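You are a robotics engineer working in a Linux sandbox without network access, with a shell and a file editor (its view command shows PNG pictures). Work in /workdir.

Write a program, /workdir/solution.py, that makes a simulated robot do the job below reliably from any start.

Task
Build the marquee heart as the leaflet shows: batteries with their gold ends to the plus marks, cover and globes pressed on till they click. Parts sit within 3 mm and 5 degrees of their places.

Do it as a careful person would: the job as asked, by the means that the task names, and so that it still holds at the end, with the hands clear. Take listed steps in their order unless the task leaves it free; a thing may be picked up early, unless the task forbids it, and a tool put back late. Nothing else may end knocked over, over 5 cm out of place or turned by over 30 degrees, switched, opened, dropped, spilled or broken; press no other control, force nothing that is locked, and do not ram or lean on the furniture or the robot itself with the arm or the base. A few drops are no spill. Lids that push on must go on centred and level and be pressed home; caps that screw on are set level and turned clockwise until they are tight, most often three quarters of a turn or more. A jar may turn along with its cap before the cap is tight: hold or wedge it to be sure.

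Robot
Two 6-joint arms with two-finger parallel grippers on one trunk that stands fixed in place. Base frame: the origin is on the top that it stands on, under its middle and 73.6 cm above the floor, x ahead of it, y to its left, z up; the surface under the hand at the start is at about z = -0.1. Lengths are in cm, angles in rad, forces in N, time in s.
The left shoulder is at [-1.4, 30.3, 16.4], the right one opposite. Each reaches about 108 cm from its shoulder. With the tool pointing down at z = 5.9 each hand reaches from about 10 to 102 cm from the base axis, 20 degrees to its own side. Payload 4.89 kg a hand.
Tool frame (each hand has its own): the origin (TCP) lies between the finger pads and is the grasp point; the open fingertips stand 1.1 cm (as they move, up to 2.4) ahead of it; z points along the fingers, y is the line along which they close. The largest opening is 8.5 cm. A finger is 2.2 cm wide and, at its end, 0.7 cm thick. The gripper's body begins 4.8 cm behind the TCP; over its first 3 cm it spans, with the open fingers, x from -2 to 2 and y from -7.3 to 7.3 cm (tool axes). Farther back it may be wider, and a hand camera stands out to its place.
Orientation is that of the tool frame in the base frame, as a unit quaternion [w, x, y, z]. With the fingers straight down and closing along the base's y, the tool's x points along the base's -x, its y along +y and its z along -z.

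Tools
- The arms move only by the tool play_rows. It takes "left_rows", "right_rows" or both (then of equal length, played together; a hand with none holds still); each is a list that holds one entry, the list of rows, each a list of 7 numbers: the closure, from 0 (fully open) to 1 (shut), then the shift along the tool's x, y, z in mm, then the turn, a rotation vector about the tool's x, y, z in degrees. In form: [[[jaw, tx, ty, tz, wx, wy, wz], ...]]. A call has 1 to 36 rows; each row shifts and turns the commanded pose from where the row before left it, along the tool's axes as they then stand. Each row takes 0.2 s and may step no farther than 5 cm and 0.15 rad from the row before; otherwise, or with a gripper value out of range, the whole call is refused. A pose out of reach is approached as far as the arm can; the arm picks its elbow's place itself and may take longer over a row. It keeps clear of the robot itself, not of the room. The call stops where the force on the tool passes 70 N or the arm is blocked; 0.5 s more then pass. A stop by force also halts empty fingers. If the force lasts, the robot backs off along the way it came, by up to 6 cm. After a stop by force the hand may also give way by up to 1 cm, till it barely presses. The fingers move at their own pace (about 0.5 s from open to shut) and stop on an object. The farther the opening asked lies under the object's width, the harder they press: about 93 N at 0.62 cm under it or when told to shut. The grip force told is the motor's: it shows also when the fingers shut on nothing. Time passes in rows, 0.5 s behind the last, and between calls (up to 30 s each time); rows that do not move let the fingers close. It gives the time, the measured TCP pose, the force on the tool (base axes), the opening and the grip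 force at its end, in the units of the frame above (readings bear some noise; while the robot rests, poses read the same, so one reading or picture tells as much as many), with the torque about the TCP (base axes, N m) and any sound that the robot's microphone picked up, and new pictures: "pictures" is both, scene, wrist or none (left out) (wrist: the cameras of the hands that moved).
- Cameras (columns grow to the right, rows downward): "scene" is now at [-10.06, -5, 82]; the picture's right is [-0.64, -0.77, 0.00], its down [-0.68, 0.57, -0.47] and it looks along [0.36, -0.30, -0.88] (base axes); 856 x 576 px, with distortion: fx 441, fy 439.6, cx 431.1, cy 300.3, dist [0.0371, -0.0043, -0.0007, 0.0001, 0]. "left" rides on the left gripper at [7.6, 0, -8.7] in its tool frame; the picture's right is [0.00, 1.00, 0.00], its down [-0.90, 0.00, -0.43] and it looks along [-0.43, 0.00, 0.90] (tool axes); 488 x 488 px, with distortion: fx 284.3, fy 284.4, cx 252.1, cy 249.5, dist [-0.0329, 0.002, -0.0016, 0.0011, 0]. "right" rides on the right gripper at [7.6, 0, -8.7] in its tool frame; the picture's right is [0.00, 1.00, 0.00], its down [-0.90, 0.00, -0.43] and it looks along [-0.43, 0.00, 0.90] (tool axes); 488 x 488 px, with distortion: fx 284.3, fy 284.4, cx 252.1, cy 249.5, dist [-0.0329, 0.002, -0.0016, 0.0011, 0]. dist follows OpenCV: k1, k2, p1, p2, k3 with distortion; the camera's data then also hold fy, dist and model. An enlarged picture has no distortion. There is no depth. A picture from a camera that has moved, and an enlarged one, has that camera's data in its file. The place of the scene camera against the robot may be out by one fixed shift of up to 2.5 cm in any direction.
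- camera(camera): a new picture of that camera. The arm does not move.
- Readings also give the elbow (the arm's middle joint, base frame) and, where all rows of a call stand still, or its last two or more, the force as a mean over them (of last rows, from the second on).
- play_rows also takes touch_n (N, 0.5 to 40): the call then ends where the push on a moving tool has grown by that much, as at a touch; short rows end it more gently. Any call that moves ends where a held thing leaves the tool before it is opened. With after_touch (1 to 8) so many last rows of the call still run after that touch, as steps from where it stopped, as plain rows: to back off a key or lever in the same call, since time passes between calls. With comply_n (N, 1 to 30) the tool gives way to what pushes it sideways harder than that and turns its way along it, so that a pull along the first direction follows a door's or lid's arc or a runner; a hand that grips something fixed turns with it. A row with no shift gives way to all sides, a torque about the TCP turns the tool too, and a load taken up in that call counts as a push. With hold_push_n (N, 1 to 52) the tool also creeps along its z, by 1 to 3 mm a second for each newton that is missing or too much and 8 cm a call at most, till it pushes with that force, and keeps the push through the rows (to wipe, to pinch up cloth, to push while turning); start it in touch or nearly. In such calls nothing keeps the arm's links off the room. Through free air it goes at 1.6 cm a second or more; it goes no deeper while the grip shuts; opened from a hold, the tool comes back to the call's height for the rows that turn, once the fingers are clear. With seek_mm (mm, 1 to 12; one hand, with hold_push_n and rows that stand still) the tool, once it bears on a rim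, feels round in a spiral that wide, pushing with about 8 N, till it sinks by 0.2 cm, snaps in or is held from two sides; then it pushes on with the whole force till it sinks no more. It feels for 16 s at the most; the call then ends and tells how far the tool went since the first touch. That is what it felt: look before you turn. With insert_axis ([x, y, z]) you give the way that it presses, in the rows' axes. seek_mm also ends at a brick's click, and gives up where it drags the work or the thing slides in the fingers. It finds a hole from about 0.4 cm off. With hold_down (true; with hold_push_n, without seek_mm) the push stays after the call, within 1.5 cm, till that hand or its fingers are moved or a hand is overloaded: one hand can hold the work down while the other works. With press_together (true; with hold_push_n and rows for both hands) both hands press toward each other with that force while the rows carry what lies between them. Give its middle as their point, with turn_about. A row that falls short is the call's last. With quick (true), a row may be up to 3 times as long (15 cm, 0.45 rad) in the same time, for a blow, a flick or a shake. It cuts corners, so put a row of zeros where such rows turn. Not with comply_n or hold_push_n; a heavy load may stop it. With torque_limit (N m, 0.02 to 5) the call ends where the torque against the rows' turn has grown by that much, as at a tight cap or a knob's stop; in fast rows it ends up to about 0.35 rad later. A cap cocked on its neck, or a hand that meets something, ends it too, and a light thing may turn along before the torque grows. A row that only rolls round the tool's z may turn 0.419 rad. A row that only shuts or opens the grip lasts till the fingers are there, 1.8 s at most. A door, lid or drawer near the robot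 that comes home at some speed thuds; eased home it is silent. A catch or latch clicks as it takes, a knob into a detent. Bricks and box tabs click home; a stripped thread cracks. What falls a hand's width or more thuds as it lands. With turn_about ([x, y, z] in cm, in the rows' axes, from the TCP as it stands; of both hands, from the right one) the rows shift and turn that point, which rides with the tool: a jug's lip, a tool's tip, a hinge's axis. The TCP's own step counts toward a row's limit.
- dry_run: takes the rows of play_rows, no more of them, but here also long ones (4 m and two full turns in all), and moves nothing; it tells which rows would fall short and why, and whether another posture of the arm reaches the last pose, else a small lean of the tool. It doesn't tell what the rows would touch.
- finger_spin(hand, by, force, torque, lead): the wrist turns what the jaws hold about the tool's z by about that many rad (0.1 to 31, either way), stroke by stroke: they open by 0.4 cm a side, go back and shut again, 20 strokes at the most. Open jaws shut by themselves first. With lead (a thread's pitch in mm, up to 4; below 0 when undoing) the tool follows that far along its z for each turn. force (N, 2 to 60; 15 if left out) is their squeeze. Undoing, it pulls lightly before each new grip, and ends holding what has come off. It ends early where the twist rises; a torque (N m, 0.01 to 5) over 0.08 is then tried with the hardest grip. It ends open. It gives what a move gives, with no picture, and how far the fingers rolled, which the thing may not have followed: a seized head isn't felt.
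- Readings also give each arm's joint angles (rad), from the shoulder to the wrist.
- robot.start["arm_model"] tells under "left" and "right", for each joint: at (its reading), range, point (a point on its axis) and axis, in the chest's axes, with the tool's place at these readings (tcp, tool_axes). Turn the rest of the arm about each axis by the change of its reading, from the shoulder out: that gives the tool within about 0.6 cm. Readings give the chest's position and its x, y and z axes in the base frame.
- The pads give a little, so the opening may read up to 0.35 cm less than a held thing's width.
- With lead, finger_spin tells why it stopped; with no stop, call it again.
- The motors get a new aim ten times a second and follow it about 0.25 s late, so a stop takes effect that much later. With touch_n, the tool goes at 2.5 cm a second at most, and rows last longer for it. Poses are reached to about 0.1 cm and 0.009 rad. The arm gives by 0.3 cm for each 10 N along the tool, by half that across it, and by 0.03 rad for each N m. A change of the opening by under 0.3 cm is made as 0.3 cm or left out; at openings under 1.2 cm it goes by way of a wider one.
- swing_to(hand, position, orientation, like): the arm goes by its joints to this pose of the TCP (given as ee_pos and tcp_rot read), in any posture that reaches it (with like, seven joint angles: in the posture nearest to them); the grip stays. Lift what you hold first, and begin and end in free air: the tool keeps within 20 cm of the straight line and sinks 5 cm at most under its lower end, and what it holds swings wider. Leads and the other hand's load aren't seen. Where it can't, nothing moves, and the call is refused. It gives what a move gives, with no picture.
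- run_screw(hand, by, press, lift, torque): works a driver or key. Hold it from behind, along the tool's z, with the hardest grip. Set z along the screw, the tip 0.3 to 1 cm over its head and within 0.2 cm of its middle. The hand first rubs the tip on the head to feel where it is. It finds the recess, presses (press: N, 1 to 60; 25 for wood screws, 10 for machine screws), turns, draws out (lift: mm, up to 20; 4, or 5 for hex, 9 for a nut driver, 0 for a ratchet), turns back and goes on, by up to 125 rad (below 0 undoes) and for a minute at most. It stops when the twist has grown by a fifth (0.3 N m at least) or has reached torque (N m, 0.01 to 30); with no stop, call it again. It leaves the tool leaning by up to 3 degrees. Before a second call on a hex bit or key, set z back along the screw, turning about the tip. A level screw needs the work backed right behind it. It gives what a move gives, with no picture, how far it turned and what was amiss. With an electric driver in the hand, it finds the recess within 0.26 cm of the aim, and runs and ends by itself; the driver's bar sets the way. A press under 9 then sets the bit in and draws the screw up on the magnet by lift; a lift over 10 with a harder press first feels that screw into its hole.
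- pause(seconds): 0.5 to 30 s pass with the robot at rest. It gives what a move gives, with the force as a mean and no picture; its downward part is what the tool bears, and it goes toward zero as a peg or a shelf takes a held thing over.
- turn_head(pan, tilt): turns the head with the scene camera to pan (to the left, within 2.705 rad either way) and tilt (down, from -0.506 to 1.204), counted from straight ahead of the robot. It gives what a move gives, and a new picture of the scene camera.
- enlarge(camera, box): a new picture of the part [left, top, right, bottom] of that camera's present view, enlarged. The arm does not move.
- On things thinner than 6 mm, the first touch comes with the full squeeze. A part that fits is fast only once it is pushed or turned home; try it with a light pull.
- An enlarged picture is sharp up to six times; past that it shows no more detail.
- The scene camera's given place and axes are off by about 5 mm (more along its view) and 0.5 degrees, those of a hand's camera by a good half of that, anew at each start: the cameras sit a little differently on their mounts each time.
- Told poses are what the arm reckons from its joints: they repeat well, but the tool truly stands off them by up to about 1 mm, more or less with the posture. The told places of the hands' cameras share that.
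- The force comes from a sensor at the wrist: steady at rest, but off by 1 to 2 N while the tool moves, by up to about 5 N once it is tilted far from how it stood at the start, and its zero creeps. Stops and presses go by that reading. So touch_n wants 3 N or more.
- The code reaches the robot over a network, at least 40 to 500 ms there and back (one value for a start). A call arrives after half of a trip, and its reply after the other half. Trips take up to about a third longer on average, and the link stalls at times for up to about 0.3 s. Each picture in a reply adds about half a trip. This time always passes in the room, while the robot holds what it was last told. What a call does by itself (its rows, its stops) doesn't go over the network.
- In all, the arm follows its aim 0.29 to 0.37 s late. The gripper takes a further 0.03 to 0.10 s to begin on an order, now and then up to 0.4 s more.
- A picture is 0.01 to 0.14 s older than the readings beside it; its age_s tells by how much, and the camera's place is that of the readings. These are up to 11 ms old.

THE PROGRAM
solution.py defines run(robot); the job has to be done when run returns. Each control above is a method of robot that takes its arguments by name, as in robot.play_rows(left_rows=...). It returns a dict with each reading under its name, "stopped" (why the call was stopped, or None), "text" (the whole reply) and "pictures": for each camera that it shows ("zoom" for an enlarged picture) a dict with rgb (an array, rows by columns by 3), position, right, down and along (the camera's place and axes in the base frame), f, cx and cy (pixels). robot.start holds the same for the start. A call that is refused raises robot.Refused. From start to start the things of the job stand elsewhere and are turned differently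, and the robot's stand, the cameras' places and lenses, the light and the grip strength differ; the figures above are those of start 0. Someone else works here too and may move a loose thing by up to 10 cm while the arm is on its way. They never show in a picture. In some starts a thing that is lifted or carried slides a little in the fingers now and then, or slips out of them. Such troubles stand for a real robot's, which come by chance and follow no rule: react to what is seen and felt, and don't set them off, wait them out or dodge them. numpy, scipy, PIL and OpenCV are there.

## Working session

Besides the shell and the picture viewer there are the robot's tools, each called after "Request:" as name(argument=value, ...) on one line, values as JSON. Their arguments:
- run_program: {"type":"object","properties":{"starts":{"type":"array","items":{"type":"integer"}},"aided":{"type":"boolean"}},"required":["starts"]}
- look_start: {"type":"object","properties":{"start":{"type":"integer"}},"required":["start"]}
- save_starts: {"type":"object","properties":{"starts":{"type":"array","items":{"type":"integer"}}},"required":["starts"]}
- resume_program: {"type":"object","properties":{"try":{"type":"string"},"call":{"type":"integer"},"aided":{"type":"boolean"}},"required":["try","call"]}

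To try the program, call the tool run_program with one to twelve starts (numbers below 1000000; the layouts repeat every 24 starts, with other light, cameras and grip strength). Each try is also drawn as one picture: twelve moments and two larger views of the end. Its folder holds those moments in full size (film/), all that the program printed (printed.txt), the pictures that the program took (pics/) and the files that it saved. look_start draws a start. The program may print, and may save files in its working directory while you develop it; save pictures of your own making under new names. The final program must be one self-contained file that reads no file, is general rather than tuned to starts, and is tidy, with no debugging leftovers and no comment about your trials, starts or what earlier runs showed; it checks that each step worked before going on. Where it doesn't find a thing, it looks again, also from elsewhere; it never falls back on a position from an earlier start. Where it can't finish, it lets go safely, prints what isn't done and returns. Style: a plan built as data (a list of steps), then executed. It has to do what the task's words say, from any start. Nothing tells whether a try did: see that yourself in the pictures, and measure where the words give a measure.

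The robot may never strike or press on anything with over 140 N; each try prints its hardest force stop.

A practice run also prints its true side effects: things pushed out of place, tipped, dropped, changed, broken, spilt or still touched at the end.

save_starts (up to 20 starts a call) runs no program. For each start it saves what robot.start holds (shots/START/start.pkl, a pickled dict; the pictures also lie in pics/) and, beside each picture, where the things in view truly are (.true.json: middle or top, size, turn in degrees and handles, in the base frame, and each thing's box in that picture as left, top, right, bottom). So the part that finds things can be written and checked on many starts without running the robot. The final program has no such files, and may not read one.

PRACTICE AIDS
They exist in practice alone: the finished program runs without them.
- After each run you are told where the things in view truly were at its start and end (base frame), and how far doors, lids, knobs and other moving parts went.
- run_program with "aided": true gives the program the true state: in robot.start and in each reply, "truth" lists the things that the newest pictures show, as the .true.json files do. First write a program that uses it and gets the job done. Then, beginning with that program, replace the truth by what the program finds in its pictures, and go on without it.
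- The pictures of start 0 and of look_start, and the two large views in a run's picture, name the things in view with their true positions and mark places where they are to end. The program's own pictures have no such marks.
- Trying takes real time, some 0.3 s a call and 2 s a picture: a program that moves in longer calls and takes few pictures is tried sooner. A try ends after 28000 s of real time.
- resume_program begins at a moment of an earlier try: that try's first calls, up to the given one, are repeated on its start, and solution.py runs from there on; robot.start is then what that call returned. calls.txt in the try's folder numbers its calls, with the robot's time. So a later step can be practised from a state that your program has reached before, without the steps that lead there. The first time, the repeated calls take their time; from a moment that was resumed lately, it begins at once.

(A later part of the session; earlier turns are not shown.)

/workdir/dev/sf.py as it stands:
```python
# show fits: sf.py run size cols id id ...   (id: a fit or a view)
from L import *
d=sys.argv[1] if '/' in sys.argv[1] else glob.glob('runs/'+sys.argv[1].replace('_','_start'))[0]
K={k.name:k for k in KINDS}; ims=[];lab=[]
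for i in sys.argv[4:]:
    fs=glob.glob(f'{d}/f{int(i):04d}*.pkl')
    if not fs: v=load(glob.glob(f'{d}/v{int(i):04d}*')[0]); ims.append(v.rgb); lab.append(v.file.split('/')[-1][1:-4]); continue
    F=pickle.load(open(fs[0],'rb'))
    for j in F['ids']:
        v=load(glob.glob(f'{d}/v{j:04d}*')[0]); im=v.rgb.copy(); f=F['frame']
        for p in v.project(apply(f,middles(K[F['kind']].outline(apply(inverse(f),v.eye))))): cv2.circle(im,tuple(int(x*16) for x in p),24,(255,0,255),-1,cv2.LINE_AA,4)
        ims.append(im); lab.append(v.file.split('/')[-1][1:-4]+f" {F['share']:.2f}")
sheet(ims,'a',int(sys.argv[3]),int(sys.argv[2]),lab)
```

Request:
run_program(starts=[120,123,124,126,127,130,131,135,136,140,142,143])

```text
start 120: the program ran to its end; ended at 1353 s after 804 calls; force stops 0; side effects: none; picture: runs/032_start120/film.png
truly, at the start (base frame, cm): heart face middle [31.7, -13.7, 2.7], turned -31.0 degrees; battery middle [24.1, -63.4, 1.5], turned 89.0 degrees; battery cover middle [22.4, -73.6, 1.3], turned -17.0 degrees; bulb globe middle [36.2, -73.1, 1.9], turned 7.0 degrees; bulb globe middle [28.4, -62.0, 1.9], turned 23.0 degrees; bulb globe middle [45.4, -54.8, 1.9], turned -31.0 degrees; bulb globe middle [27.7, -81.9, 1.9], turned -93.0 degrees; bulb globe middle [32.3, -69.6, 2.1], turned -92.0 degrees; bulb globe middle [44.5, -87.6, 1.9], turned 179.0 degrees; bulb globe middle [42.8, -71.1, 1.9], turned 90.0 degrees; bulb globe middle [47.5, -80.4, 0.9], turned -50.0 degrees; bulb globe middle [33.2, -92.3, 0.9], turned -155.0 degrees; bulb globe middle [38.3, -62.9, 1.9], turned -154.0 degrees; marquee heart leaflet middle [58.0, -47.9, 13.2], turned -92.0 degrees; heart shell middle [31.5, -46.8, 3.2],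 turned -92.0 degrees; project board middle [31.2, -46.8, 1.0], turned -92.0 degrees
truly, at the end (base frame, cm): heart face middle [31.7, -46.8, 5.6], turned -92.0 degrees; bulb globe middle [37.0, -56.3, 6.0], turned 69.0 degrees; bulb globe middle [31.9, -54.8, 6.0], turned 68.0 degrees; bulb globe middle [28.1, -50.6, 6.0], turned 27.0 degrees; bulb globe middle [32.6, -38.8, 6.0], turned -79.0 degrees; bulb globe middle [28.4, -42.6, 6.0], turned 83.0 degrees; bulb globe middle [40.2, -42.4, 6.0], turned 171.0 degrees; bulb globe middle [37.1, -47.0, 6.0], turned -79.0 degrees; bulb globe middle [39.8, -51.8, 6.0], turned -100.0 degrees; bulb globe middle [37.8, -37.7, 6.0], turned 96.0 degrees; bulb globe middle [24.2, -46.4, 6.0], turned 12.0 degrees; blue shorts middle [12.5, 15.9, 3.1], its own corners (two of the hem, then the upper outer ends) [[8.1, 17.5, 0.1], [8.8, 4.7, 0.1], [19.7, 3.9, 0.5], [22.6, 16.8, 0.2]], the middle of its top edge [14.7, 8.1, 0.1], 18% lying open
battery 1: the fingers met something beside the battery
white globe 5: no white globe lies where one was seen
The marquee heart is built.
END calls 804 t 1353 cpu 142

start 123: the program ran to its end; ended at 1108 s after 866 calls; force stops 0; side effects: none; picture: runs/032_start123/film.png
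truly, at the start (base frame, cm): heart face middle [36.8, 45.3, 1.8], turned -8.0 degrees; battery middle [23.3, -28.2, 0.8], turned -142.0 degrees; battery middle [47.5, -8.3, 0.8], turned 91.0 degrees; battery cover middle [16.5, -16.1, 0.2], turned -54.0 degrees; bulb globe middle [34.2, -24.5, 1.1], turned -31.0 degrees; bulb globe middle [36.3, -7.8, 1.4], turned -89.0 degrees; bulb globe middle [32.3, -12.2, 1.1], turned 39.0 degrees; bulb globe middle [34.3, -29.1, 1.1], turned -28.0 degrees; bulb globe middle [32.3, -6.1, 1.1], turned -10.0 degrees; bulb globe middle [45.6, -36.1, 0.2], turned -160.0 degrees; bulb globe middle [42.7, -16.7, 1.1], turned 24.0 degrees; bulb globe middle [38.9, -26.9, 1.1], turned -94.0 degrees; bulb globe middle [47.3, -21.9, 1.1], turned 4.0 degrees; bulb globe middle [41.6, -6.6, 1.1], turned -26.0 degrees; marquee heart leaflet middle [60.8, 10.1, 12.4], turned -89.0 degrees; heart shell middle [34.3, 9.7, 2.5], turned -89.0 degrees
truly, at the end (base frame, cm): heart face middle [34.4, 9.6, 4.9], turned -90.0 degrees; battery middle [33.9, 9.7, 1.6], turned -90.0 degrees; bulb globe middle [40.2, 19.0, 5.3], turned -127.0 degrees; bulb globe middle [27.0, 9.7, 5.3], turned -89.0 degrees; bulb globe middle [31.0, 13.7, 5.3], turned -65.0 degrees; bulb globe middle [35.1, 17.7, 5.3], turned -55.0 degrees; bulb globe middle [31.0, 5.7, 5.3], turned 63.0 degrees; bulb globe middle [42.7, 4.9, 5.3], turned 57.0 degrees; bulb globe middle [39.9, 9.7, 5.3], turned 162.0 degrees; bulb globe middle [35.0, 1.6, 5.3], turned 78.0 degrees; bulb globe middle [40.2, 0.3, 5.3], turned 119.0 degrees; bulb globe middle [42.8, 14.4, 5.3], turned -164.0 degrees; blue shorts middle [11.7, 71.2, 2.4], its own corners (two of the hem, then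 the upper outer ends) [[7.2, 72.5, -0.7], [8.6, 59.8, -0.7], [19.5, 59.6, -0.2], [21.7, 72.7, -0.5]], the middle of its top edge [14.4, 63.6, -0.7], 19% lying open
The marquee heart is built.
END calls 866 t 1108 cpu 65

start 124: the program ran to its end; ended at 919 s after 639 calls; force stops 0; side effects: none; picture: runs/032_start124/film.png
truly, at the start (base frame, cm): heart face middle [32.4, -13.1, 2.0], turned -7.0 degrees; battery middle [13.1, -84.3, 0.8], turned 51.0 degrees; battery middle [26.4, -67.9, 0.8], turned -166.0 degrees; battery cover middle [16.4, -76.1, 0.6], turned 41.0 degrees; bulb globe middle [38.6, -93.7, 0.2], turned 162.0 degrees; bulb globe middle [43.8, -46.1, 1.1], turned 78.0 degrees; bulb globe middle [25.2, -61.2, 1.1], turned 111.0 degrees; bulb globe middle [42.6, -83.1, 1.1], turned 47.0 degrees; bulb globe middle [42.2, -66.6, 1.1], turned 82.0 degrees; bulb globe middle [35.5, -91.6, 0.2], turned -77.0 degrees; bulb globe middle [32.5, -85.2, 1.2], turned 1.0 degrees; bulb globe middle [35.2, -71.5, 1.1], turned 56.0 degrees; bulb globe middle [38.2, -63.0, 1.1], turned 4.0 degrees
truly, at the end (base frame, cm): heart face middle [30.6, -46.7, 4.9], turned -93.0 degrees; bulb globe middle [36.8, -37.6, 5.3], turned 86.0 degrees; bulb globe middle [38.7, -51.8, 5.3], turned 179.0 degrees; bulb globe middle [27.4, -42.5, 5.3], turned -60.0 degrees; bulb globe middle [31.6, -38.7, 5.3], turned -62.0 degrees; bulb globe middle [35.9, -56.3, 5.3], turned 64.0 degrees; bulb globe middle [30.8, -54.7, 5.3], turned 61.0 degrees; bulb globe middle [36.0, -46.9, 5.3], turned -135.0 degrees; bulb globe middle [39.1, -42.3, 5.3], turned -90.0 degrees; bulb globe middle [27.0, -50.5, 5.3], turned 31.0 degrees;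 bulb globe middle [23.2, -46.3, 5.3], turned -7.0 degrees; blue shorts middle [12.7, 16.4, 2.4], its own corners (two of the hem, then the upper outer ends) [[8.3, 18.1, -0.6], [8.8, 5.3, -0.6], [19.6, 4.2, -0.2], [22.8, 17.1, -0.5]], the middle of its top edge [14.8, 8.6, -0.6], 19% lying open
yellow globe 3: the yellow globe is no longer where it was measured
The marquee heart is built.
END calls 639 t 919 cpu 63

start 126: the program ran to its end; ended at 1281 s after 960 calls; force stops 0; side effects: none; picture: runs/032_start126/film.png
truly, at the start (base frame, cm): heart face middle [34.4, 46.4, 2.2], turned 94.0 degrees; battery middle [25.2, -26.3, 1.3], turned -3.0 degrees; battery middle [25.8, -5.1, 1.3], turned -26.0 degrees; battery cover middle [15.6, -12.3, 0.8], turned -36.0 degrees; bulb globe middle [46.2, -38.5, 0.7], turned -88.0 degrees; bulb globe middle [32.0, -4.4, 1.6], turned -115.0 degrees; bulb globe middle [39.7, -8.3, 1.6], turned -130.0 degrees; bulb globe middle [47.5, -18.2, 1.6], turned -26.0 degrees; bulb globe middle [46.8, -10.9, 1.6], turned -13.0 degrees; bulb globe middle [29.7, -17.6, 1.6], turned -37.0 degrees; bulb globe middle [33.4, -12.6, 1.6], turned -51.0 degrees; bulb globe middle [36.1, -21.3, 1.6], turned 108.0 degrees; bulb globe middle [30.9, -22.8, 1.6], turned -54.0 degrees; bulb globe middle [44.3, -6.5, 1.6], turned 109.0 degrees; marquee heart leaflet middle [59.6, 12.1, 12.9], turned -90.0 degrees; heart shell middle [32.8, 10.4, 2.9], turned -89.0 degrees
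truly, at the end (base frame, cm): heart face middle [33.0, 10.3, 5.3], turned -89.0 degrees; bulb globe middle [38.6, 19.9, 5.8], turned -116.0 degrees; bulb globe middle [25.6, 10.3, 5.8], turned 106.0 degrees; bulb globe middle [29.7, 6.4, 5.8], turned 69.0 degrees; bulb globe middle [41.4, 5.9, 5.8], turned 163.0 degrees; bulb globe middle [38.4, 10.5, 5.8], turned 74.0 degrees; bulb globe middle [33.5, 18.5, 5.8], turned -59.0 degrees; bulb globe middle [29.5, 14.4, 5.8], turned -44.0 degrees; bulb globe middle [41.2, 15.3, 5.8], turned 162.0 degrees; bulb globe middle [38.9, 1.2, 5.8], turned 104.0 degrees; bulb globe middle [33.8, 2.4, 5.8], turned 50.0 degrees; blue shorts middle [10.2, 72.0, 2.8], its own corners (two of the hem, then the upper outer ends) [[5.7, 73.3, -0.2], [7.2, 60.6, -0.2], [18.1, 60.3, 0.3], [20.3, 73.4, -0.1]], the middle of its top edge [12.9, 64.3, -0.2], 19% lying open
yellow globe 1: no yellow globe lies where one was seen
The marquee heart is built.
END calls 960 t 1281 cpu 74

start 127: the program ran to its end; ended at 1561 s after 905 calls; force stops 0; side effects: none; picture: runs/032_start127/film.png
truly, at the start (base frame, cm): heart face middle [35.1, -16.0, 2.3], turned -102.0 degrees; battery middle [24.7, -66.0, 1.2], turned 58.0 degrees; battery cover middle [7.5, -70.8, 0.0], turned 89.0 degrees; bulb globe middle [37.2, -84.8, 1.5], turned 85.0 degrees; bulb globe middle [34.8, -71.9, 1.5], turned -15.0 degrees; bulb globe middle [42.1, -88.2, 1.5], turned 99.0 degrees; bulb globe middle [26.3, -71.9, 1.5], turned -43.0 degrees; bulb globe middle [19.9, -92.2, 0.7], turned -121.0 degrees; bulb globe middle [26.4, -90.9, 1.5], turned 86.0 degrees; bulb globe middle [44.7, -82.4, 0.5], turned 151.0 degrees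; bulb globe middle [24.4, -84.8, 1.5], turned -57.0 degrees; bulb globe middle [33.9, -64.9, 1.5], turned 98.0 degrees
truly, at the end (base frame, cm): heart face middle [30.2, -50.0, 5.3], turned -95.0 degrees; bulb globe middle [35.1, -59.8, 5.7], turned 73.0 degrees; bulb globe middle [38.0, -55.4, 5.7], turned -121.0 degrees; bulb globe middle [27.1, -45.7, 5.7], turned -13.0 degrees; bulb globe middle [38.9, -46.0, 5.7], turned -65.0 degrees; bulb globe middle [26.4, -53.7, 5.7], turned 14.0 degrees; bulb globe middle [31.5, -42.1, 5.7], turned 4.0 degrees; bulb globe middle [36.7, -41.2, 5.7], turned -83.0 degrees; bulb globe middle [30.1, -58.1, 5.7], turned 147.0 degrees; bulb globe middle [35.6, -50.5, 5.7], turned -86.0 degrees; bulb globe middle [22.8, -49.4, 5.7], turned -19.0 degrees; blue shorts middle [14.4, 13.8, 2.7], its own corners (two of the hem, then the upper outer ends) [[10.1, 15.6, -0.3], [10.1, 2.8, -0.3], [20.9, 1.3, 0.2], [24.6, 14.1, -0.2]], the middle of its top edge [16.2, 5.9, -0.3], 19% lying open
battery 2: the battery does not go into its seat
The marquee heart is built.
END calls 905 t 1561 cpu 75

start 130: the program ran to its end; ended at 1224 s after 953 calls; force stops 0; side effects: none; picture: runs/032_start130/film.png
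truly, at the start (base frame, cm): heart face middle [32.9, -5.6, 2.6], turned 178.0 degrees; battery middle [47.9, -61.3, 1.6], turned -91.0 degrees; battery cover middle [22.0, -76.9, 1.3], turned 6.0 degrees; bulb globe middle [37.0, -64.9, 1.9], turned 4.0 degrees; bulb globe middle [38.9, -55.8, 1.9], turned 10.0 degrees; bulb globe middle [42.9, -63.7, 2.2], turned -91.0 degrees; bulb globe middle [35.0, -84.0, 1.0], turned -27.0 degrees; bulb globe middle [27.6, -59.7, 1.9], turned 58.0 degrees; bulb globe middle [33.0, -65.8, 1.9], turned -164.0 degrees; bulb globe middle [30.5, -74.8, 1.9], turned 79.0 degrees; bulb globe middle [50.8, -84.1, 1.0], turned 77.0 degrees; bulb globe middle [32.2, -56.4, 1.9], turned -87.0 degrees
truly, at the end (base frame, cm): heart face middle [34.9, -40.8, 5.7], turned -92.0 degrees; bulb globe middle [31.6, -36.7, 6.1], turned -40.0 degrees; bulb globe middle [35.8, -32.8, 6.1], turned -84.0 degrees; bulb globe middle [40.3, -41.0, 6.1], turned -33.0 degrees; bulb globe middle [43.4, -36.4, 6.1], turned 62.0 degrees; bulb globe middle [31.3, -44.7, 6.1], turned 34.0 degrees; bulb globe middle [35.2, -48.9, 6.1], turned 62.0 degrees; bulb globe middle [40.3, -50.4, 6.1], turned 74.0 degrees; bulb globe middle [43.0, -45.9, 6.1], turned -137.0 degrees; bulb globe middle [41.0, -31.7, 6.1], turned -105.0 degrees; bulb globe middle [27.5, -40.5, 6.1], turned 20.0 degrees; blue shorts middle [14.5, 21.6, 3.1], its own corners (two of the hem, then the upper outer ends) [[10.0, 23.1, 0.1], [11.0, 10.3, 0.1], [21.9, 9.7, 0.6], [24.6, 22.7, 0.3]], the middle of its top edge [16.9, 13.8, 0.1], 19% lying open
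yellow globe 5: the yellow globe does not sit well in the fingers
The marquee heart is built.
END calls 953 t 1224 cpu 67

start 131: the program ran to its end; ended at 4051 s after 1734 calls; force stops 0; side effects: none; picture: runs/032_start131/film.png
truly, at the start (base frame, cm): heart face middle [34.4, -14.7, 2.1], turned 172.0 degrees; battery middle [20.9, -75.6, 0.8], turned -67.0 degrees; battery middle [30.6, -67.0, 0.8], turned -93.0 degrees; battery cover middle [13.6, -67.5, 0.2], turned -48.0 degrees; bulb globe middle [31.3, -82.5, 1.1], turned 31.0 degrees; bulb globe middle [34.9, -65.4, 1.4], turned -92.0 degrees; bulb globe middle [36.8, -70.3, 1.1], turned 131.0 degrees; bulb globe middle [46.9, -88.2, 1.1], turned -170.0 degrees; bulb globe middle [46.9, -50.0, 1.1], turned 92.0 degrees; bulb globe middle [48.2, -83.7, 1.1], turned 71.0 degrees; bulb globe middle [42.7, -88.3, 1.1], turned -146.0 degrees; bulb globe middle [50.1, -80.4, 0.4], turned -49.0 degrees; bulb globe middle [37.3, -94.6, 0.2], turned 168.0 degrees; bulb globe middle [40.4, -64.1, 1.1], turned 82.0 degrees; blue shorts middle [13.8, 14.6, 2.4], its own corners (two of the hem, then the upper outer ends) [[9.3, 16.1, -0.7], [10.2, 3.4, -0.7], [21.1, 2.7, -0.2], [23.9, 15.6, -0.5]], the middle of its top edge [16.1, 6.9, -0.7], 19% lying open
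truly, at the end (base frame, cm): heart face middle [33.9, -47.8, 4.9], turned -92.0 degrees; bulb globe middle [39.3, -48.0, 5.3], turned -111.0 degrees; bulb globe middle [34.8, -39.9, 5.3], turned -81.0 degrees; bulb globe middle [30.3, -51.8, 5.3], turned 82.0 degrees; bulb globe middle [67.0, -95.3, 0.2], turned -36.0 degrees; bulb globe middle [39.3, -57.4, 5.3], turned 109.0 degrees; bulb globe middle [34.2, -55.9, 5.3], turned -111.0 degrees; bulb globe middle [39.9, -38.7, 5.3], turned -159.0 degrees; bulb globe middle [42.0, -52.9, 5.3], turned -149.0 degrees; blue shorts middle [13.8, 14.6, 2.4], its own corners (two of the hem, then the upper outer ends) [[9.3, 16.1, -0.7], [10.2, 3.4, -0.7], [21.1, 2.7, -0.2], [23.9, 15.6, -0.5]], the middle of its top edge [16.1, 6.9, -0.7], 19% lying open
white globe 4: the white globe does not go into its seat
yellow globe 5: the right hand has no room to grip the yellow globe
yellow globe 5: the yellow globe needed more room
Not done: yellow globe 5
END calls 1734 t 4051 cpu 1154

start 135: the program ran to its end; ended at 2877 s after 1411 calls; force stops 0; side effects: none; picture: runs/032_start135/film.png
truly, at the start (base frame, cm): heart face middle [29.1, -10.1, 2.5], turned -88.0 degrees; battery middle [21.7, -49.5, 1.5], turned 89.0 degrees; battery middle [30.6, -65.1, 1.5], turned -89.0 degrees; battery cover middle [32.1, -78.0, 1.2], turned 111.0 degrees; bulb globe middle [51.2, -80.3, 1.8], turned -160.0 degrees; bulb globe middle [50.7, -51.5, 1.8], turned 13.0 degrees; bulb globe middle [43.8, -63.0, 1.8], turned -29.0 degrees; bulb globe middle [40.7, -86.3, 1.8], turned -143.0 degrees; bulb globe middle [51.1, -43.4, 1.8], turned 139.0 degrees; bulb globe middle [57.0, -74.2, 1.0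], turned -3.0 degrees; bulb globe middle [33.6, -87.1, 1.8], turned 158.0 degrees; bulb globe middle [42.3, -76.8, 1.8], turned -165.0 degrees; bulb globe middle [48.2, -92.1, 0.8], turned -12.0 degrees; bulb globe middle [34.4, -64.6, 1.8], turned -121.0 degrees; heart shell middle [36.9, -45.4, 3.1], turned -89.0 degrees; project board middle [36.6, -45.4, 0.9], turned -89.0 degrees
truly, at the end (base frame, cm): heart face middle [37.1, -45.5, 5.5], turned -89.0 degrees; bulb globe middle [34.4, -76.4, 1.7], turned 175.0 degrees; bulb globe middle [50.8, -51.8, 1.8], turned -76.0 degrees; bulb globe middle [33.6, -41.5, 6.0], turned -13.0 degrees; bulb globe middle [40.9, -86.5, 1.8], turned -54.0 degrees; bulb globe middle [33.8, -49.5, 6.0], turned 59.0 degrees; bulb globe middle [57.0, -74.2, 1.0], turned -3.0 degrees; bulb globe middle [43.0, -54.7, 6.0], turned 102.0 degrees; bulb globe middle [42.4, -77.0, 1.8], turned -76.0 degrees; bulb globe middle [42.5, -45.3, 6.0], turned 69.0 degrees; bulb globe middle [34.6, -64.7, 1.8], turned -31.0 degrees; blue shorts middle [13.8, 15.9, 3.0], its own corners (two of the hem, then the upper outer ends) [[9.3, 17.2, 0.0], [10.9, 4.5, 0.0], [21.8, 4.4, 0.5], [23.9, 17.5, 0.1]], the middle of its top edge [16.6, 8.3, 0.0], 19% lying open
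white globe 2: no white globe lies where one was seen
white globe 5: the right hand cannot look at the white globe
white globe 5: no white globe lies where one was seen
Not done: white globe 5, yellow globe 1, yellow globe 2, yellow globe 3, yellow globe 4, yellow globe 5
END calls 1411 t 2877 cpu 901

start 136: the program ran to its end; ended at 1290 s after 713 calls; force stops 0; side effects: none; picture: runs/032_start136/film.png
truly, at the start (base frame, cm): heart face middle [36.8, 33.1, 2.7], turned -88.0 degrees; battery middle [23.4, -17.1, 1.4], turned 139.0 degrees; battery middle [51.5, -0.2, 1.4], turned -108.0 degrees; battery cover middle [27.8, -30.0, 1.2], turned 164.0 degrees; bulb globe middle [52.0, -32.7, 1.7], turned 73.0 degrees; bulb globe middle [51.8, -7.1, 1.7], turned 2.0 degrees; bulb globe middle [43.7, -14.0, 1.7], turned -6.0 degrees; bulb globe middle [36.2, -20.9, 1.7], turned 20.0 degrees; bulb globe middle [35.2, -14.5, 1.7], turned 22.0 degrees; bulb globe middle [47.5, -33.4, 2.0], turned -88.0 degrees; bulb globe middle [53.7, -41.6, 0.8], turned 36.0 degrees; bulb globe middle [35.3, -34.3, 1.7], turned -73.0 degrees; bulb globe middle [52.0, -28.0, 1.7], turned 98.0 degrees; bulb globe middle [51.4, -15.2, 1.7], turned -69.0 degrees; marquee heart leaflet middle [64.5, 4.6, 13.1], turned -87.0 degrees; heart shell middle [37.6, 4.7, 3.1], turned -88.0 degrees
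truly, at the end (base frame, cm): heart face middle [37.7, 4.6, 5.5], turned -89.0 degrees; battery middle [37.2, 4.6, 2.2], turned -88.0 degrees; bulb globe middle [43.7, -4.6, 5.9], turned 94.0 degrees; bulb globe middle [30.3, 4.4, 5.9], turned 15.0 degrees; bulb globe middle [34.2, 8.5, 5.9], turned -70.0 degrees; bulb globe middle [38.2, 12.6, 5.9], turned -85.0 degrees; bulb globe middle [34.4, 0.5, 5.9], turned 62.0 degrees; bulb globe middle [46.2, 0.1, 5.9], turned 18.0 degrees; bulb globe middle [43.3, 14.1, 5.9], turned 48.0 degrees; bulb globe middle [45.9, 9.5, 5.9], turned 171.0 degrees; bulb globe middle [43.2, 4.7, 5.9], turned -157.0 degrees; bulb globe middle [38.6, -3.4, 5.9], turned 86.0 degrees; blue shorts middle [14.1, 65.9, 3.0], its own corners (two of the hem, then the upper outer ends) [[9.6, 67.1, 0.0], [11.2, 54.4, 0.0], [22.1, 54.3, 0.4], [24.2, 67.5, 0.1]], the middle of its top edge [16.9, 58.2, -0.1], 19% lying open
The marquee heart is built.
END calls 713 t 1290 cpu 72

start 140: the program ran to its end; ended at 1022 s after 714 calls; force stops 0; side effects: none; picture: runs/032_start140/film.png
truly, at the start (base frame, cm): heart face middle [30.0, -17.2, 1.8], turned -14.0 degrees; battery middle [33.3, -63.8, 0.7], turned 67.0 degrees; battery cover middle [24.0, -77.7, 0.4], turned -63.0 degrees; bulb globe middle [35.6, -85.4, 1.0], turned -86.0 degrees; bulb globe middle [46.3, -59.4, 1.0], turned -25.0 degrees; bulb globe middle [50.7, -63.3, 1.0], turned -170.0 degrees; bulb globe middle [56.5, -85.2, 0.2], turned 107.0 degrees; bulb globe middle [37.8, -65.0, 1.0], turned 0.0 degrees; bulb globe middle [50.2, -67.4, 1.0], turned -1.0 degrees; bulb globe middle [42.4, -90.8, 0.1], turned -154.0 degrees;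 bulb globe middle [50.5, -82.1, 1.0], turned -117.0 degrees; bulb globe middle [55.7, -80.0, 0.1], turned 92.0 degrees; bulb globe middle [51.7, -52.9, 1.0], turned 172.0 degrees; blue shorts middle [11.6, 15.3, 2.2], its own corners (two of the hem, then the upper outer ends) [[7.0, 16.4, -0.8], [9.0, 3.8, -0.8], [19.9, 4.0, -0.3], [21.5, 17.2, -0.7]], the middle of its top edge [14.6, 7.8, -0.8], 19% lying open
truly, at the end (base frame, cm): heart face middle [36.9, -45.1, 4.7], turned -86.0 degrees; bulb globe middle [33.2, -41.3, 5.2], turned -43.0 degrees; bulb globe middle [37.0, -37.1, 5.2], turned -51.0 degrees; bulb globe middle [33.8, -49.4, 5.2], turned 26.0 degrees; bulb globe middle [44.9, -39.9, 5.2], turned 154.0 degrees; bulb globe middle [42.3, -44.8, 5.2], turned -78.0 degrees; bulb globe middle [38.0, -53.1, 5.2], turned 71.0 degrees; bulb globe middle [43.2, -54.1, 5.2], turned -69.0 degrees; bulb globe middle [45.5, -49.3, 5.2], turned -120.0 degrees; bulb globe middle [42.0, -35.4, 5.2], turned -144.0 degrees; bulb globe middle [29.5, -45.6, 5.2], turned -2.0 degrees; blue shorts middle [11.6, 15.3, 2.2], its own corners (two of the hem, then the upper outer ends) [[7.0, 16.4, -0.8], [9.0, 3.8, -0.8], [19.9, 4.0, -0.3], [21.5, 17.2, -0.7]], the middle of its top edge [14.6, 7.8, -0.8], 19% lying open
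The marquee heart is built.
END calls 714 t 1022 cpu 74

start 142: the program ran to its end; ended at 1158 s after 725 calls; force stops 0; side effects: none; picture: runs/032_start142/film.png
truly, at the start (base frame, cm): heart face middle [30.4, -12.4, 2.7], turned -170.0 degrees; battery middle [28.9, -64.1, 1.5], turned 4.0 degrees; bulb globe middle [30.0, -73.3, 1.9], turned -11.0 degrees; bulb globe middle [30.2, -57.6, 1.9], turned -139.0 degrees; bulb globe middle [42.3, -63.3, 1.9], turned 79.0 degrees; bulb globe middle [46.3, -82.2, 1.9], turned 135.0 degrees; bulb globe middle [46.0, -63.8, 1.9], turned 21.0 degrees; bulb globe middle [39.6, -70.4, 1.9], turned -16.0 degrees; bulb globe middle [30.8, -78.2, 1.9], turned -53.0 degrees; bulb globe middle [49.1, -75.0, 1.0], turned -140.0 degrees; bulb globe middle [40.9, -85.6, 1.0], turned -31.0 degrees; bulb globe middle [35.3, -60.2, 1.9], turned 131.0 degrees; marquee heart leaflet middle [59.8, -42.7, 13.2], turned -93.0 degrees; heart shell middle [33.3, -41.4, 3.2], turned -93.0 degrees; project board middle [33.0, -41.4, 1.0], turned -93.0 degrees
truly, at the end (base frame, cm): heart face middle [33.6, -41.3, 5.6], turned -93.0 degrees; bulb globe middle [39.0, -41.6, 6.0], turned -90.0 degrees; bulb globe middle [26.1, -41.0, 6.0], turned 24.0 degrees; bulb globe middle [30.0, -45.2, 6.0], turned 35.0 degrees; bulb globe middle [42.1, -37.0, 6.0], turned 118.0 degrees; bulb globe middle [30.3, -37.2, 6.0], turned -32.0 degrees; bulb globe middle [34.6, -33.4, 6.0], turned -61.0 degrees; bulb globe middle [38.9, -51.0, 6.0], turned 112.0 degrees; bulb globe middle [41.6, -46.5, 6.0], turned -139.0 degrees; bulb globe middle [39.7, -32.3, 6.0], turned -139.0 degrees; bulb globe middle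 [33.8, -49.4, 6.0], turned 43.0 degrees; blue shorts middle [14.7, 21.5, 3.1], its own corners (two of the hem, then the upper outer ends) [[10.3, 23.0, 0.0], [10.9, 10.3, 0.0], [21.8, 9.3, 0.5], [24.9, 22.3, 0.2]], the middle of its top edge [16.9, 13.6, 0.0], 19% lying open
white globe 5: the white globe does not sit well in the fingers
The marquee heart is built.
END calls 725 t 1158 cpu 76

start 143: the program ran to its end; ended at 1255 s after 882 calls; force stops 0; side effects: none; picture: runs/032_start143/film.png
truly, at the start (base frame, cm): heart face middle [29.6, -16.8, 2.4], turned -143.0 degrees; battery middle [40.5, -63.0, 1.1], turned -94.0 degrees; battery cover middle [14.0, -79.2, 0.9], turned 117.0 degrees; bulb globe middle [25.8, -84.1, 1.4], turned -143.0 degrees; bulb globe middle [44.7, -57.4, 1.4], turned -149.0 degrees; bulb globe middle [28.9, -61.9, 1.4], turned 163.0 degrees; bulb globe middle [49.6, -79.7, 0.6], turned -81.0 degrees; bulb globe middle [37.1, -67.8, 1.4], turned -90.0 degrees; bulb globe middle [33.6, -93.0, 0.5], turned 95.0 degrees; bulb globe middle [33.8, -82.0, 1.4], turned -157.0 degrees; bulb globe middle [40.7, -87.0, 1.4], turned -22.0 degrees; bulb globe middle [25.8, -78.8, 1.4], turned -175.0 degrees; bulb globe middle [34.2, -62.5, 1.4], turned -147.0 degrees
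truly, at the end (base frame, cm): heart face middle [31.3, -46.0, 5.2], turned -93.0 degrees; bulb globe middle [37.5, -36.9, 5.6], turned -84.0 degrees; bulb globe middle [23.9, -45.6, 5.6], turned 10.0 degrees; bulb globe middle [36.6, -55.6, 5.6], turned 65.0 degrees; bulb globe middle [39.4, -51.1, 5.6], turned 124.0 degrees; bulb globe middle [27.7, -49.8, 5.6], turned 56.0 degrees; bulb globe middle [39.9, -41.6, 5.6], turned -121.0 degrees; bulb globe middle [36.7, -46.2, 5.6], turned -95.0 degrees; bulb globe middle [32.3, -38.0, 5.6], turned -64.0 degrees; bulb globe middle [28.1, -41.8, 5.6], turned -49.0 degrees; bulb globe middle [31.6, -54.0, 5.6], turned 61.0 degrees; blue shorts middle [12.5, 17.0, 2.7], its own corners (two of the hem, then the upper outer ends) [[8.1, 18.5, -0.4], [8.7, 5.8, -0.4], [19.6, 4.8, 0.1], [22.6, 17.8, -0.2]], the middle of its top edge [14.7, 9.1, -0.4], 19% lying open
battery 2: the battery is no longer where it was measured
battery 2: no battery lies where one was seen
The marquee heart is built.
END calls 882 t 1255 cpu 72
```

```bash
cd /workdir; grep -v dry_run runs/032_start131/log.txt | grep -n "survey\|== " | cut -c1-260 | head -24; grep -v dry_run runs/032_start131/log.txt | awk '/== yellow globe 5/,0' | cut -c1-200 | head -50
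```

```text
3:  37 survey f[-1, 32] w[13, -2] w[9, -40] y[15, -36] y[14, -40] y[17, -32] w[-2, -35] w[4, -47] c[-20, -20] b[-13, -28] b[-3, -19] w[3, -22] y[1, -17] y[7, -16] leaflet [23.7   0.02 12.3 ]
4:== battery 1 call 37 t 53 cpu 9
16:== battery 2 call 72 t 91 cpu 10
31:== the cover call 121 t 150 cpu 13
45:== the face call 175 t 220 cpu 14
56:== white globe 1 call 208 t 275 cpu 17
73:== white globe 2 call 263 t 369 cpu 26
84:== white globe 3 call 296 t 413 cpu 29
95:== white globe 4 call 332 t 474 cpu 32
129:== white globe 5 call 442 t 628 cpu 37
142:== yellow globe 1 call 480 t 680 cpu 40
153:== yellow globe 2 call 512 t 730 cpu 49
169:== yellow globe 3 call 570 t 816 cpu 56
185:== yellow globe 4 call 625 t 897 cpu 62
197:== yellow globe 5 call 662 t 956 cpu 65
198:  689 survey b[19, -21]? f[3, 3]? w[-6, 6]? y[34, -46] leaflet [23.64  0.26 12.31]
210:  808 survey b[19, -21]? f[3, 3]? w[-6, 6]? y[34, -46] leaflet [23.67  0.31 12.28]
213:  872 survey b[19, -21]? w[-6, 6]? w[-6, -6]? f[3, 1]? c[-33, 54]? w[-20, -3]? b[-11, 55]? y[34, -46] leaflet [23.68  0.32 12.29]
216:  936 survey b[20, -21]? c[-33, 54]? w[-20, -3]? b[-11, 55]? w[-6, -6]? f[3, 1]? w[-6, 6]? y[34, -46] leaflet [23.69  0.29 12.28]
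219:  1001 survey b[19, -21]? c[-33, 54]? b[-11, 55]? w[-6, -6]? w[-6, 6]? f[3, 1]? w[-20, -3]? y[34, -46] leaflet [23.69  0.31 12.29]
222:  1067 survey b[19, -21]? w[-6, -6]? w[-6, 6]? w[-20, -3]? f[3, 1]? c[-33, 54]? b[-11, 55]? y[34, -47] leaflet [23.68  0.32 12.29]
225:  1131 survey b[19, -21]? w[-6, -6]? w[-6, 6]? w[-20, -3]? c[-33, 54]? f[3, 1]? b[-11, 55]? y[34, -46] leaflet [23.68  0.31 12.3 ]
228:  1205 survey b[19, -21]? w[-6, -6]? w[-6, 6]? w[-20, -3]? c[-33, 54]? b[-11, 55]? f[3, 2]? y[34, -46] leaflet [23.67  0.31 12.32]
231:  1269 survey b[20, -21]? w[-6, -6]? w[-20, -3]? b[-11, 55]? f[3, 1]? c[-33, 54]? w[-6, 6]? y[34, -46] leaflet [23.69  0.3  12.31]
== yellow globe 5 call 662 t 956 cpu 65
  689 survey b[19, -21]? f[3, 3]? w[-6, 6]? y[34, -46] leaflet [23.64  0.26 12.31]
  693 study yellow globe 0.99 at [ 34.   -46.46   0.12] moved [-0.   -0.    0.01] 10.4deg tilt 90
yellow globe 5: the right hand has no room to grip the yellow globe
  700 follow_shell shell 1.00 [ 34.37 -47.95   0.08] moved [-0.05 -0.07  0.01] [-0.    0.    0.02]
  706 study yellow globe 1.00 at [ 34.06 -46.45   0.1 ] moved [-0.01 -0.    0.02] 15.4deg tilt 90
yellow globe 5: the right hand has no room to grip the yellow globe
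  720 study yellow globe 1.00 at [ 34.08 -46.46   0.07] moved [-0.01 -0.    0.02] 15.3deg tilt 90
yellow globe 5: the right hand has no room to grip the yellow globe
  734 study yellow globe 1.00 at [ 34.07 -46.44   0.1 ] moved [-0.01 -0.    0.02] 15.4deg tilt 90
yellow globe 5: the yellow globe needed more room
  750 study yellow globe 0.99 at [ 34.09 -46.46   0.06] moved [-0.01 -0.    0.02] 15.2deg tilt 90
yellow globe 5: the right hand has no room to grip the yellow globe
  808 survey b[19, -21]? f[3, 3]? w[-6, 6]? y[34, -46] leaflet [23.67  0.31 12.28]
  812 study yellow globe 0.96 at [ 34.05 -46.42   0.06] moved [-0.01  0.    0.02] 56.3deg tilt 90
yellow globe 5: the right hand has no room to grip the yellow globe
  872 survey b[19, -21]? w[-6, 6]? w[-6, -6]? f[3, 1]? c[-33, 54]? w[-20, -3]? b[-11, 55]? y[34, -46] leaflet [23.68  0.32 12.29]
  877 study yellow globe 0.97 at [ 34.07 -46.4    0.07] moved [-0.01  0.01  0.04] 55.9deg tilt 90
yellow globe 5: the right hand has no room to grip the yellow globe
  936 survey b[20, -21]? c[-33, 54]? w[-20, -3]? b[-11, 55]? w[-6, -6]? f[3, 1]? w[-6, 6]? y[34, -46] leaflet [23.69  0.29 12.28]
  942 study yellow globe 0.96 at [ 34.07 -46.44   0.08] moved [-0.01  0.    0.02] 56.4deg tilt 90
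yellow globe 5: the yellow globe needed more room
  1001 survey b[19, -21]? c[-33, 54]? b[-11, 55]? w[-6, -6]? w[-6, 6]? f[3, 1]? w[-20, -3]? y[34, -46] leaflet [23.69  0.31 12.29]
  1006 study yellow globe 0.97 at [ 34.07 -46.41   0.04] moved [-0.01  0.    0.02] 56.2deg tilt 90
yellow globe 5: the right hand has no room to grip the yellow globe
  1067 survey b[19, -21]? w[-6, -6]? w[-6, 6]? w[-20, -3]? f[3, 1]? c[-33, 54]? b[-11, 55]? y[34, -47] leaflet [23.68  0.32 12.29]
  1073 study yellow globe 0.97 at [ 34.01 -46.4    0.09] moved [-0.01  0.    0.02] 55.5deg tilt 89
yellow globe 5: the right hand has no room to grip the yellow globe
  1131 survey b[19, -21]? w[-6, -6]? w[-6, 6]? w[-20, -3]? c[-33, 54]? f[3, 1]? b[-11, 55]? y[34, -46] leaflet [23.68  0.31 12.3 ]
  1137 study yellow globe 0.97 at [ 34.05 -46.4    0.11] moved [-0.01  0.    0.03] 55.3deg tilt 89
yellow globe 5: the right hand has no room to grip the yellow globe
  1205 survey b[19, -21]? w[-6, -6]? w[-6, 6]? w[-20, -3]? c[-33, 54]? b[-11, 55]? f[3, 2]? y[34, -46] leaflet [23.67  0.31 12.32]
  1208 study yellow globe 0.96 at [ 34.04 -46.41   0.09] moved [-0.01  0.    0.03] 56.5deg tilt 90
yellow globe 5: the yellow globe needed more room
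  1269 survey b[20, -21]? w[-6, -6]? w[-20, -3]? b[-11, 55]? f[3, 1]? c[-33, 54]? w[-6, 6]? y[34, -46] leaflet [23.69  0.3  12.31]
  1273 study yellow globe 0.97 at [ 34.08 -46.43   0.07] moved [-0.01  0.    0.03] 56.2deg tilt 90
yellow globe 5: the right hand has no room to grip the yellow globe
  1330 survey b[19, -21]? w[-6, -6]? w[-20, -3]? w[-6, 6]? f[3, 1]? c[-33, 54]? b[-11, 55]? y[34, -47] leaflet [23.68  0.31 12.31]
  1336 study yellow globe 0.98 at [ 34.06 -46.42   0.11] moved [-0.01  0.    0.02] 55.9deg tilt 90
yellow globe 5: the right hand has no room to grip the yellow globe
  1401 survey b[19, -21]? w[-6, -6]? w[-20, -3]? w[-6, 6]? f[3, 1]? c[-33, 54]? b[-11, 55]? y[34, -46] leaflet [23.68  0.29 12.29]
  1404 study yellow globe 0.97 at [ 34.05 -46.43   0.08] moved [-0.01  0.    0.02] 56.3deg tilt 90
yellow globe 5: the right hand has no room to grip the yellow globe
  1463 survey b[19, -21]? w[-6, -6]? w[-20, -3]? w[-6, 6]? c[-33, 54]? f[3, 1]? b[-39, 5]? b[-11, 55]? y[34, -46] leaflet [23.68  0.31 12.32]
  1468 study yellow globe 0.97 at [ 34.05 -46.42   0.08] moved [-0.01  0.    0.03] 55.9deg tilt 90
yellow globe 5: the yellow globe needed more room
  1529 survey b[20, -21]? w[-6, -6]? w[-20, -3]? w[-6, 6]? b[-39, 5]? b[-11, 55]? f[3, 1] c[-33, 54]? y[34, -47] leaflet [23.7   0.32 12.3 ]
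  1534 study yellow globe 0.97 at [ 34.07 -46.41   0.03] moved [-0.01  0.    0.03] 57.0deg tilt 91
yellow globe 5: the right hand has no room to grip the yellow globe
  1594 survey b[19, -21]? w[-6, -6]? w[-20, -3]? b[-39, 5]? b[-11, 55]? c[-33, 54]? f[3, 1] w[-6, 6]? y[34, -47] leaflet [23.67  0.29 12.31]
```

```bash
cd /workdir && grep -v dry_run runs/032_start135/log.txt | grep "survey" | head -1 | cut -c1-260;  grep -v dry_run runs/032_start135/log.txt | awk '/== white globe 1/,0' | grep -v "press\|touch\|check_grip\|inspect\| pick \|heard\|insert\|PRESS" | cut -c1-220 | head -60
```

```text
  35 survey f[-7, 35] w[13, 2] y[-16, -2] y[13, -6] w[13, -35] w[9, -47] y[18, -29] c[-6, -32] w[-5, -42] y[2, -41] b[-16, -3] b[-8, -19] b[-41, 5]? w[6, -17] y[-4, -19] y[4, -31] leaflet [23.57  7.78 12.67]
== white globe 1 call 229 t 282 cpu 18
  233 study white globe 1.00 at [  5.44 -17.87   1.05] moved [-0.   -0.    0.03] 17.2deg tilt 91
  238 grip right yaw 166 lean 35 roll 0 w 2.15 open 2.65 cost 2.32
  245 SET DOWN
  255 study white globe 1.00 at [13.58  1.36  1.02] moved [-0.01 -0.    0.01] 11.7deg tilt 91
  259 grip right yaw -26 lean 0 roll 0 w 2.15 open 3.35 cost 2.92
  266 SET DOWN
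  277 study white globe 1.00 at [ 7.94 17.08  0.97] moved [ 0.   -0.    0.02] 10.2deg tilt 90
  282 grip right yaw 124 lean 50 roll 0 w 2.10 open 3.30 cost 0.69
  307 follow_shell shell 0.99 [ 37.62 -45.32   0.72] moved [0.05 0.08 0.  ] [-0.    0.   -0.08]
== white globe 2 call 329 t 430 cpu 30
  332 study white globe 0.31 at [ -3.81 -31.1   -0.14] moved [ 0.1   0.04 -0.16] 25.4deg tilt 35
  332 study white globe 0.20 at [ -4.48 -31.26   1.18] moved [-0.67 -0.16  1.32] 99.6deg tilt 91
white globe 2: no white globe lies where one was seen
  340 study white globe 1.00 at [ 13.24 -35.46   1.09] moved [-0.01 -0.01  0.02] 17.7deg tilt 90
  345 grip right yaw 35 lean 35 roll 0 w 2.15 open 3.35 cost 2.09
  352 SET DOWN
  362 study white globe 0.93 at [ -6.   -37.35   1.14] moved [-0.   -0.    0.01] 0.7deg tilt 74
  366 grip right yaw 154 lean 50 roll 0 w 2.10 open 3.30 cost 0.42
  373 SET DOWN
  384 study white globe 1.00 at [ -7.92 -37.07   1.58] moved [0.   0.   0.01] 7.5deg tilt 0
  388 grip right yaw -136 lean 0 roll 0 w 2.10 open 3.30 cost 0.00
== white globe 3 call 434 t 576 cpu 43
  437 study white globe 1.00 at [  9.7  -46.73   0.17] moved [ 0. -0.  0.] 7.3deg tilt 89
  441 grip right yaw 78 lean 50 roll 0 w 2.10 open 3.30 cost 0.69
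  464 follow_shell shell 1.00 [ 37.69 -45.37   0.72] moved [ 0.05 -0.04 -0.  ] [ 0.   0.  -0.1]
== white globe 4 call 488 t 645 cpu 46
  492 study white globe 1.00 at [ -3.41 -53.05   0.25] moved [-0.    0.01  0.02] 10.5deg tilt 72
  498 grip right yaw -56 lean 50 roll 0 w 2.10 open 3.30 cost 0.39
== white globe 5 call 546 t 726 cpu 48
  606 survey b[-41, 5]? w[-6, -6]? w[4, -13]? w[-3, -58]? w[-6, 6]? w[-31, -2]? w[-23, -58]? w[8, -57]? y[-4, -19] y[13, -7] w[-4, -31] y[4, -31] y[2, -41] y[19, -29] c[-25, 10]? w[-44, 9]? w[-44, 13]? w[-55, 11]? w[-33,
white globe 5: the right hand cannot look at the white globe
  624 study white globe 0.21 at [-44.91   8.83   1.22] moved [-0.08  0.04  0.5 ] 147.5deg tilt 49
  624 study white globe 0.21 at [-44.91   8.83   1.22] moved [0. 0. 0.] 0.0deg tilt 49
white globe 5: no white globe lies where one was seen
white globe 5: the right hand cannot look at the white globe
  641 study white globe 0.18 at [ -3.06 -57.98   0.2 ] moved [-0.07 -0.17  0.27] 50.6deg tilt 94
  641 study white globe 0.18 at [ -2.81 -56.85   1.18] moved [0.25 1.13 0.98] 59.3deg tilt 81
white globe 5: no white globe lies where one was seen
  649 study white globe 0.13 at [-22.92 -57.82  -0.05] moved [-0.12 -0.06 -0.07] 135.2deg tilt 93
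  649 study white globe 0.19 at [-23.42 -58.35   0.4 ] moved [-0.5  -0.53  0.45] 88.9deg tilt 61
white globe 5: no white globe lies where one was seen
  657 study white globe 0.22 at [-31.01 -58.96   0.24] moved [ 0.2  -0.14  0.5 ] 75.6deg tilt 74
  657 study white globe 0.24 at [-31.01 -58.96   0.28] moved [ 0.01 -0.    0.04] 7.9deg tilt 68
white globe 5: no white globe lies where one was seen
  710 survey w[8, -57]? c[-25, 10]? w[-55, 11]? w[-31, -58]? w[-29, -58]? w[-5, -58]? w[-6, -6]? w[3, -12]? w[-4, -31] y[3, -41] y[19, -29] y[4, -32] y[-3, -19] w[-41, 13]? w[-6, 6]? w[3, 12]? y[13, -7] w[-23, 13]? leafl
  714 study white globe 0.25 at [-22.48  12.47  -0.55] moved [-0.   -0.04 -0.05] 44.6deg tilt 36
  714 study white globe 0.26 at [-23.06  12.71  -0.38] moved [-0.58  0.24  0.17] 115.9deg tilt 80
white globe 5: no white globe lies where one was seen
  724 study white globe 0.18 at [ -6.04 -57.61   0.22] moved [-0.17 -0.02  0.  ] 82.0deg tilt 137
  724 study white globe 0.23 at [ -6.14 -56.74   0.62] moved [-0.1   0.87  0.41] 57.2deg tilt 106
white globe 5: no white globe lies where one was seen
  791 survey w[-31, -58]? w[-29, -58]? w[-6, -6]? w[3, -12]? w[-41, 13]? w[3, 12]? w[-1, -57]? w[8, -57]? y[3, -41] w[-23, -5]? w[-4, -31] y[19, -29] y[4, -32] f[2, -3]? y[-3, -19] c[-25, -3]? y[13, -7] w[-6, 6]? w[-23, 
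  796 study white globe 0.25 at [-22.83  -4.68  -0.72] moved [-0.    0.03 -0.16] 7.6deg tilt 87
  796 study white globe 0.27 at [-22.77  -4.07  -0.42] moved [0.06 0.61 0.3 ] 134.9deg tilt 60
white globe 5: no white globe lies where one was seen
  850 survey w[-31, -58]? w[-29, -58]? w[3, -12]? w[-41, 13]? w[3, 12]? w[-1, -57]? f[2, -3]? w[-6, 6]? w[-23, 13]? w[-54, 11]? w[-44, 9]? w[-23, -5]? w[-41, -5]? w[-31, -2]? w[-7, -5]? w[-3, -58]? y[13, -7] w[-4, -31] w
white globe 5: the right hand cannot look at the white globe
  912 survey w[-31, -58]? w[-29, -58]? w[3, 12]? w[-1, -57]? w[-54, 11]? w[-44, 9]? w[-23, -5]? w[-3, -58]? f[4, -1]? w[3, -13]? y[13, -7] w[-6, 6]? w[-6, -6]? w[8, -57]? w[-5, -58]? y[18, -29] w[-23, 13]? w[-23, -58]? y
  916 study white globe 0.25 at [-41.09  -4.35  -0.74] moved [ 0.02 -0.01 -0.  ] 126.5deg tilt 79
```

```bash
cd /workdir && ls runs/032_start135 | grep "033[0-9]"; python3 dev/sf.py 032_135 400 3 331 332 2>&1 | tail -3; cp pics/a.png pics/b.png; python3 dev/sf.py 032_131 400 3 692 693 2>&1 | tail -3; python3 - <<'P'
import cv2,numpy as np
a=cv2.imread('/workdir/pics/a.png');b=cv2.imread('/workdir/pics/b.png');cv2.imwrite('/workdir/pics/c.png',np.vstack([b,a]))
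P
grep -v dry_run runs/032_start135/log.txt | grep "study white globe" | grep " -3[01]\.[0-9]* " | cut -c1-120
```

```text
f0332_study.pkl
v0331_study.pkl
v0332_study.pkl
v0334_study.pkl
v0339_study.pkl
  332 study white globe 0.31 at [ -3.81 -31.1   -0.14] moved [ 0.1   0.04 -0.16] 25.4deg tilt 35
  332 study white globe 0.20 at [ -4.48 -31.26   1.18] moved [-0.67 -0.16  1.32] 99.6deg tilt 91
```

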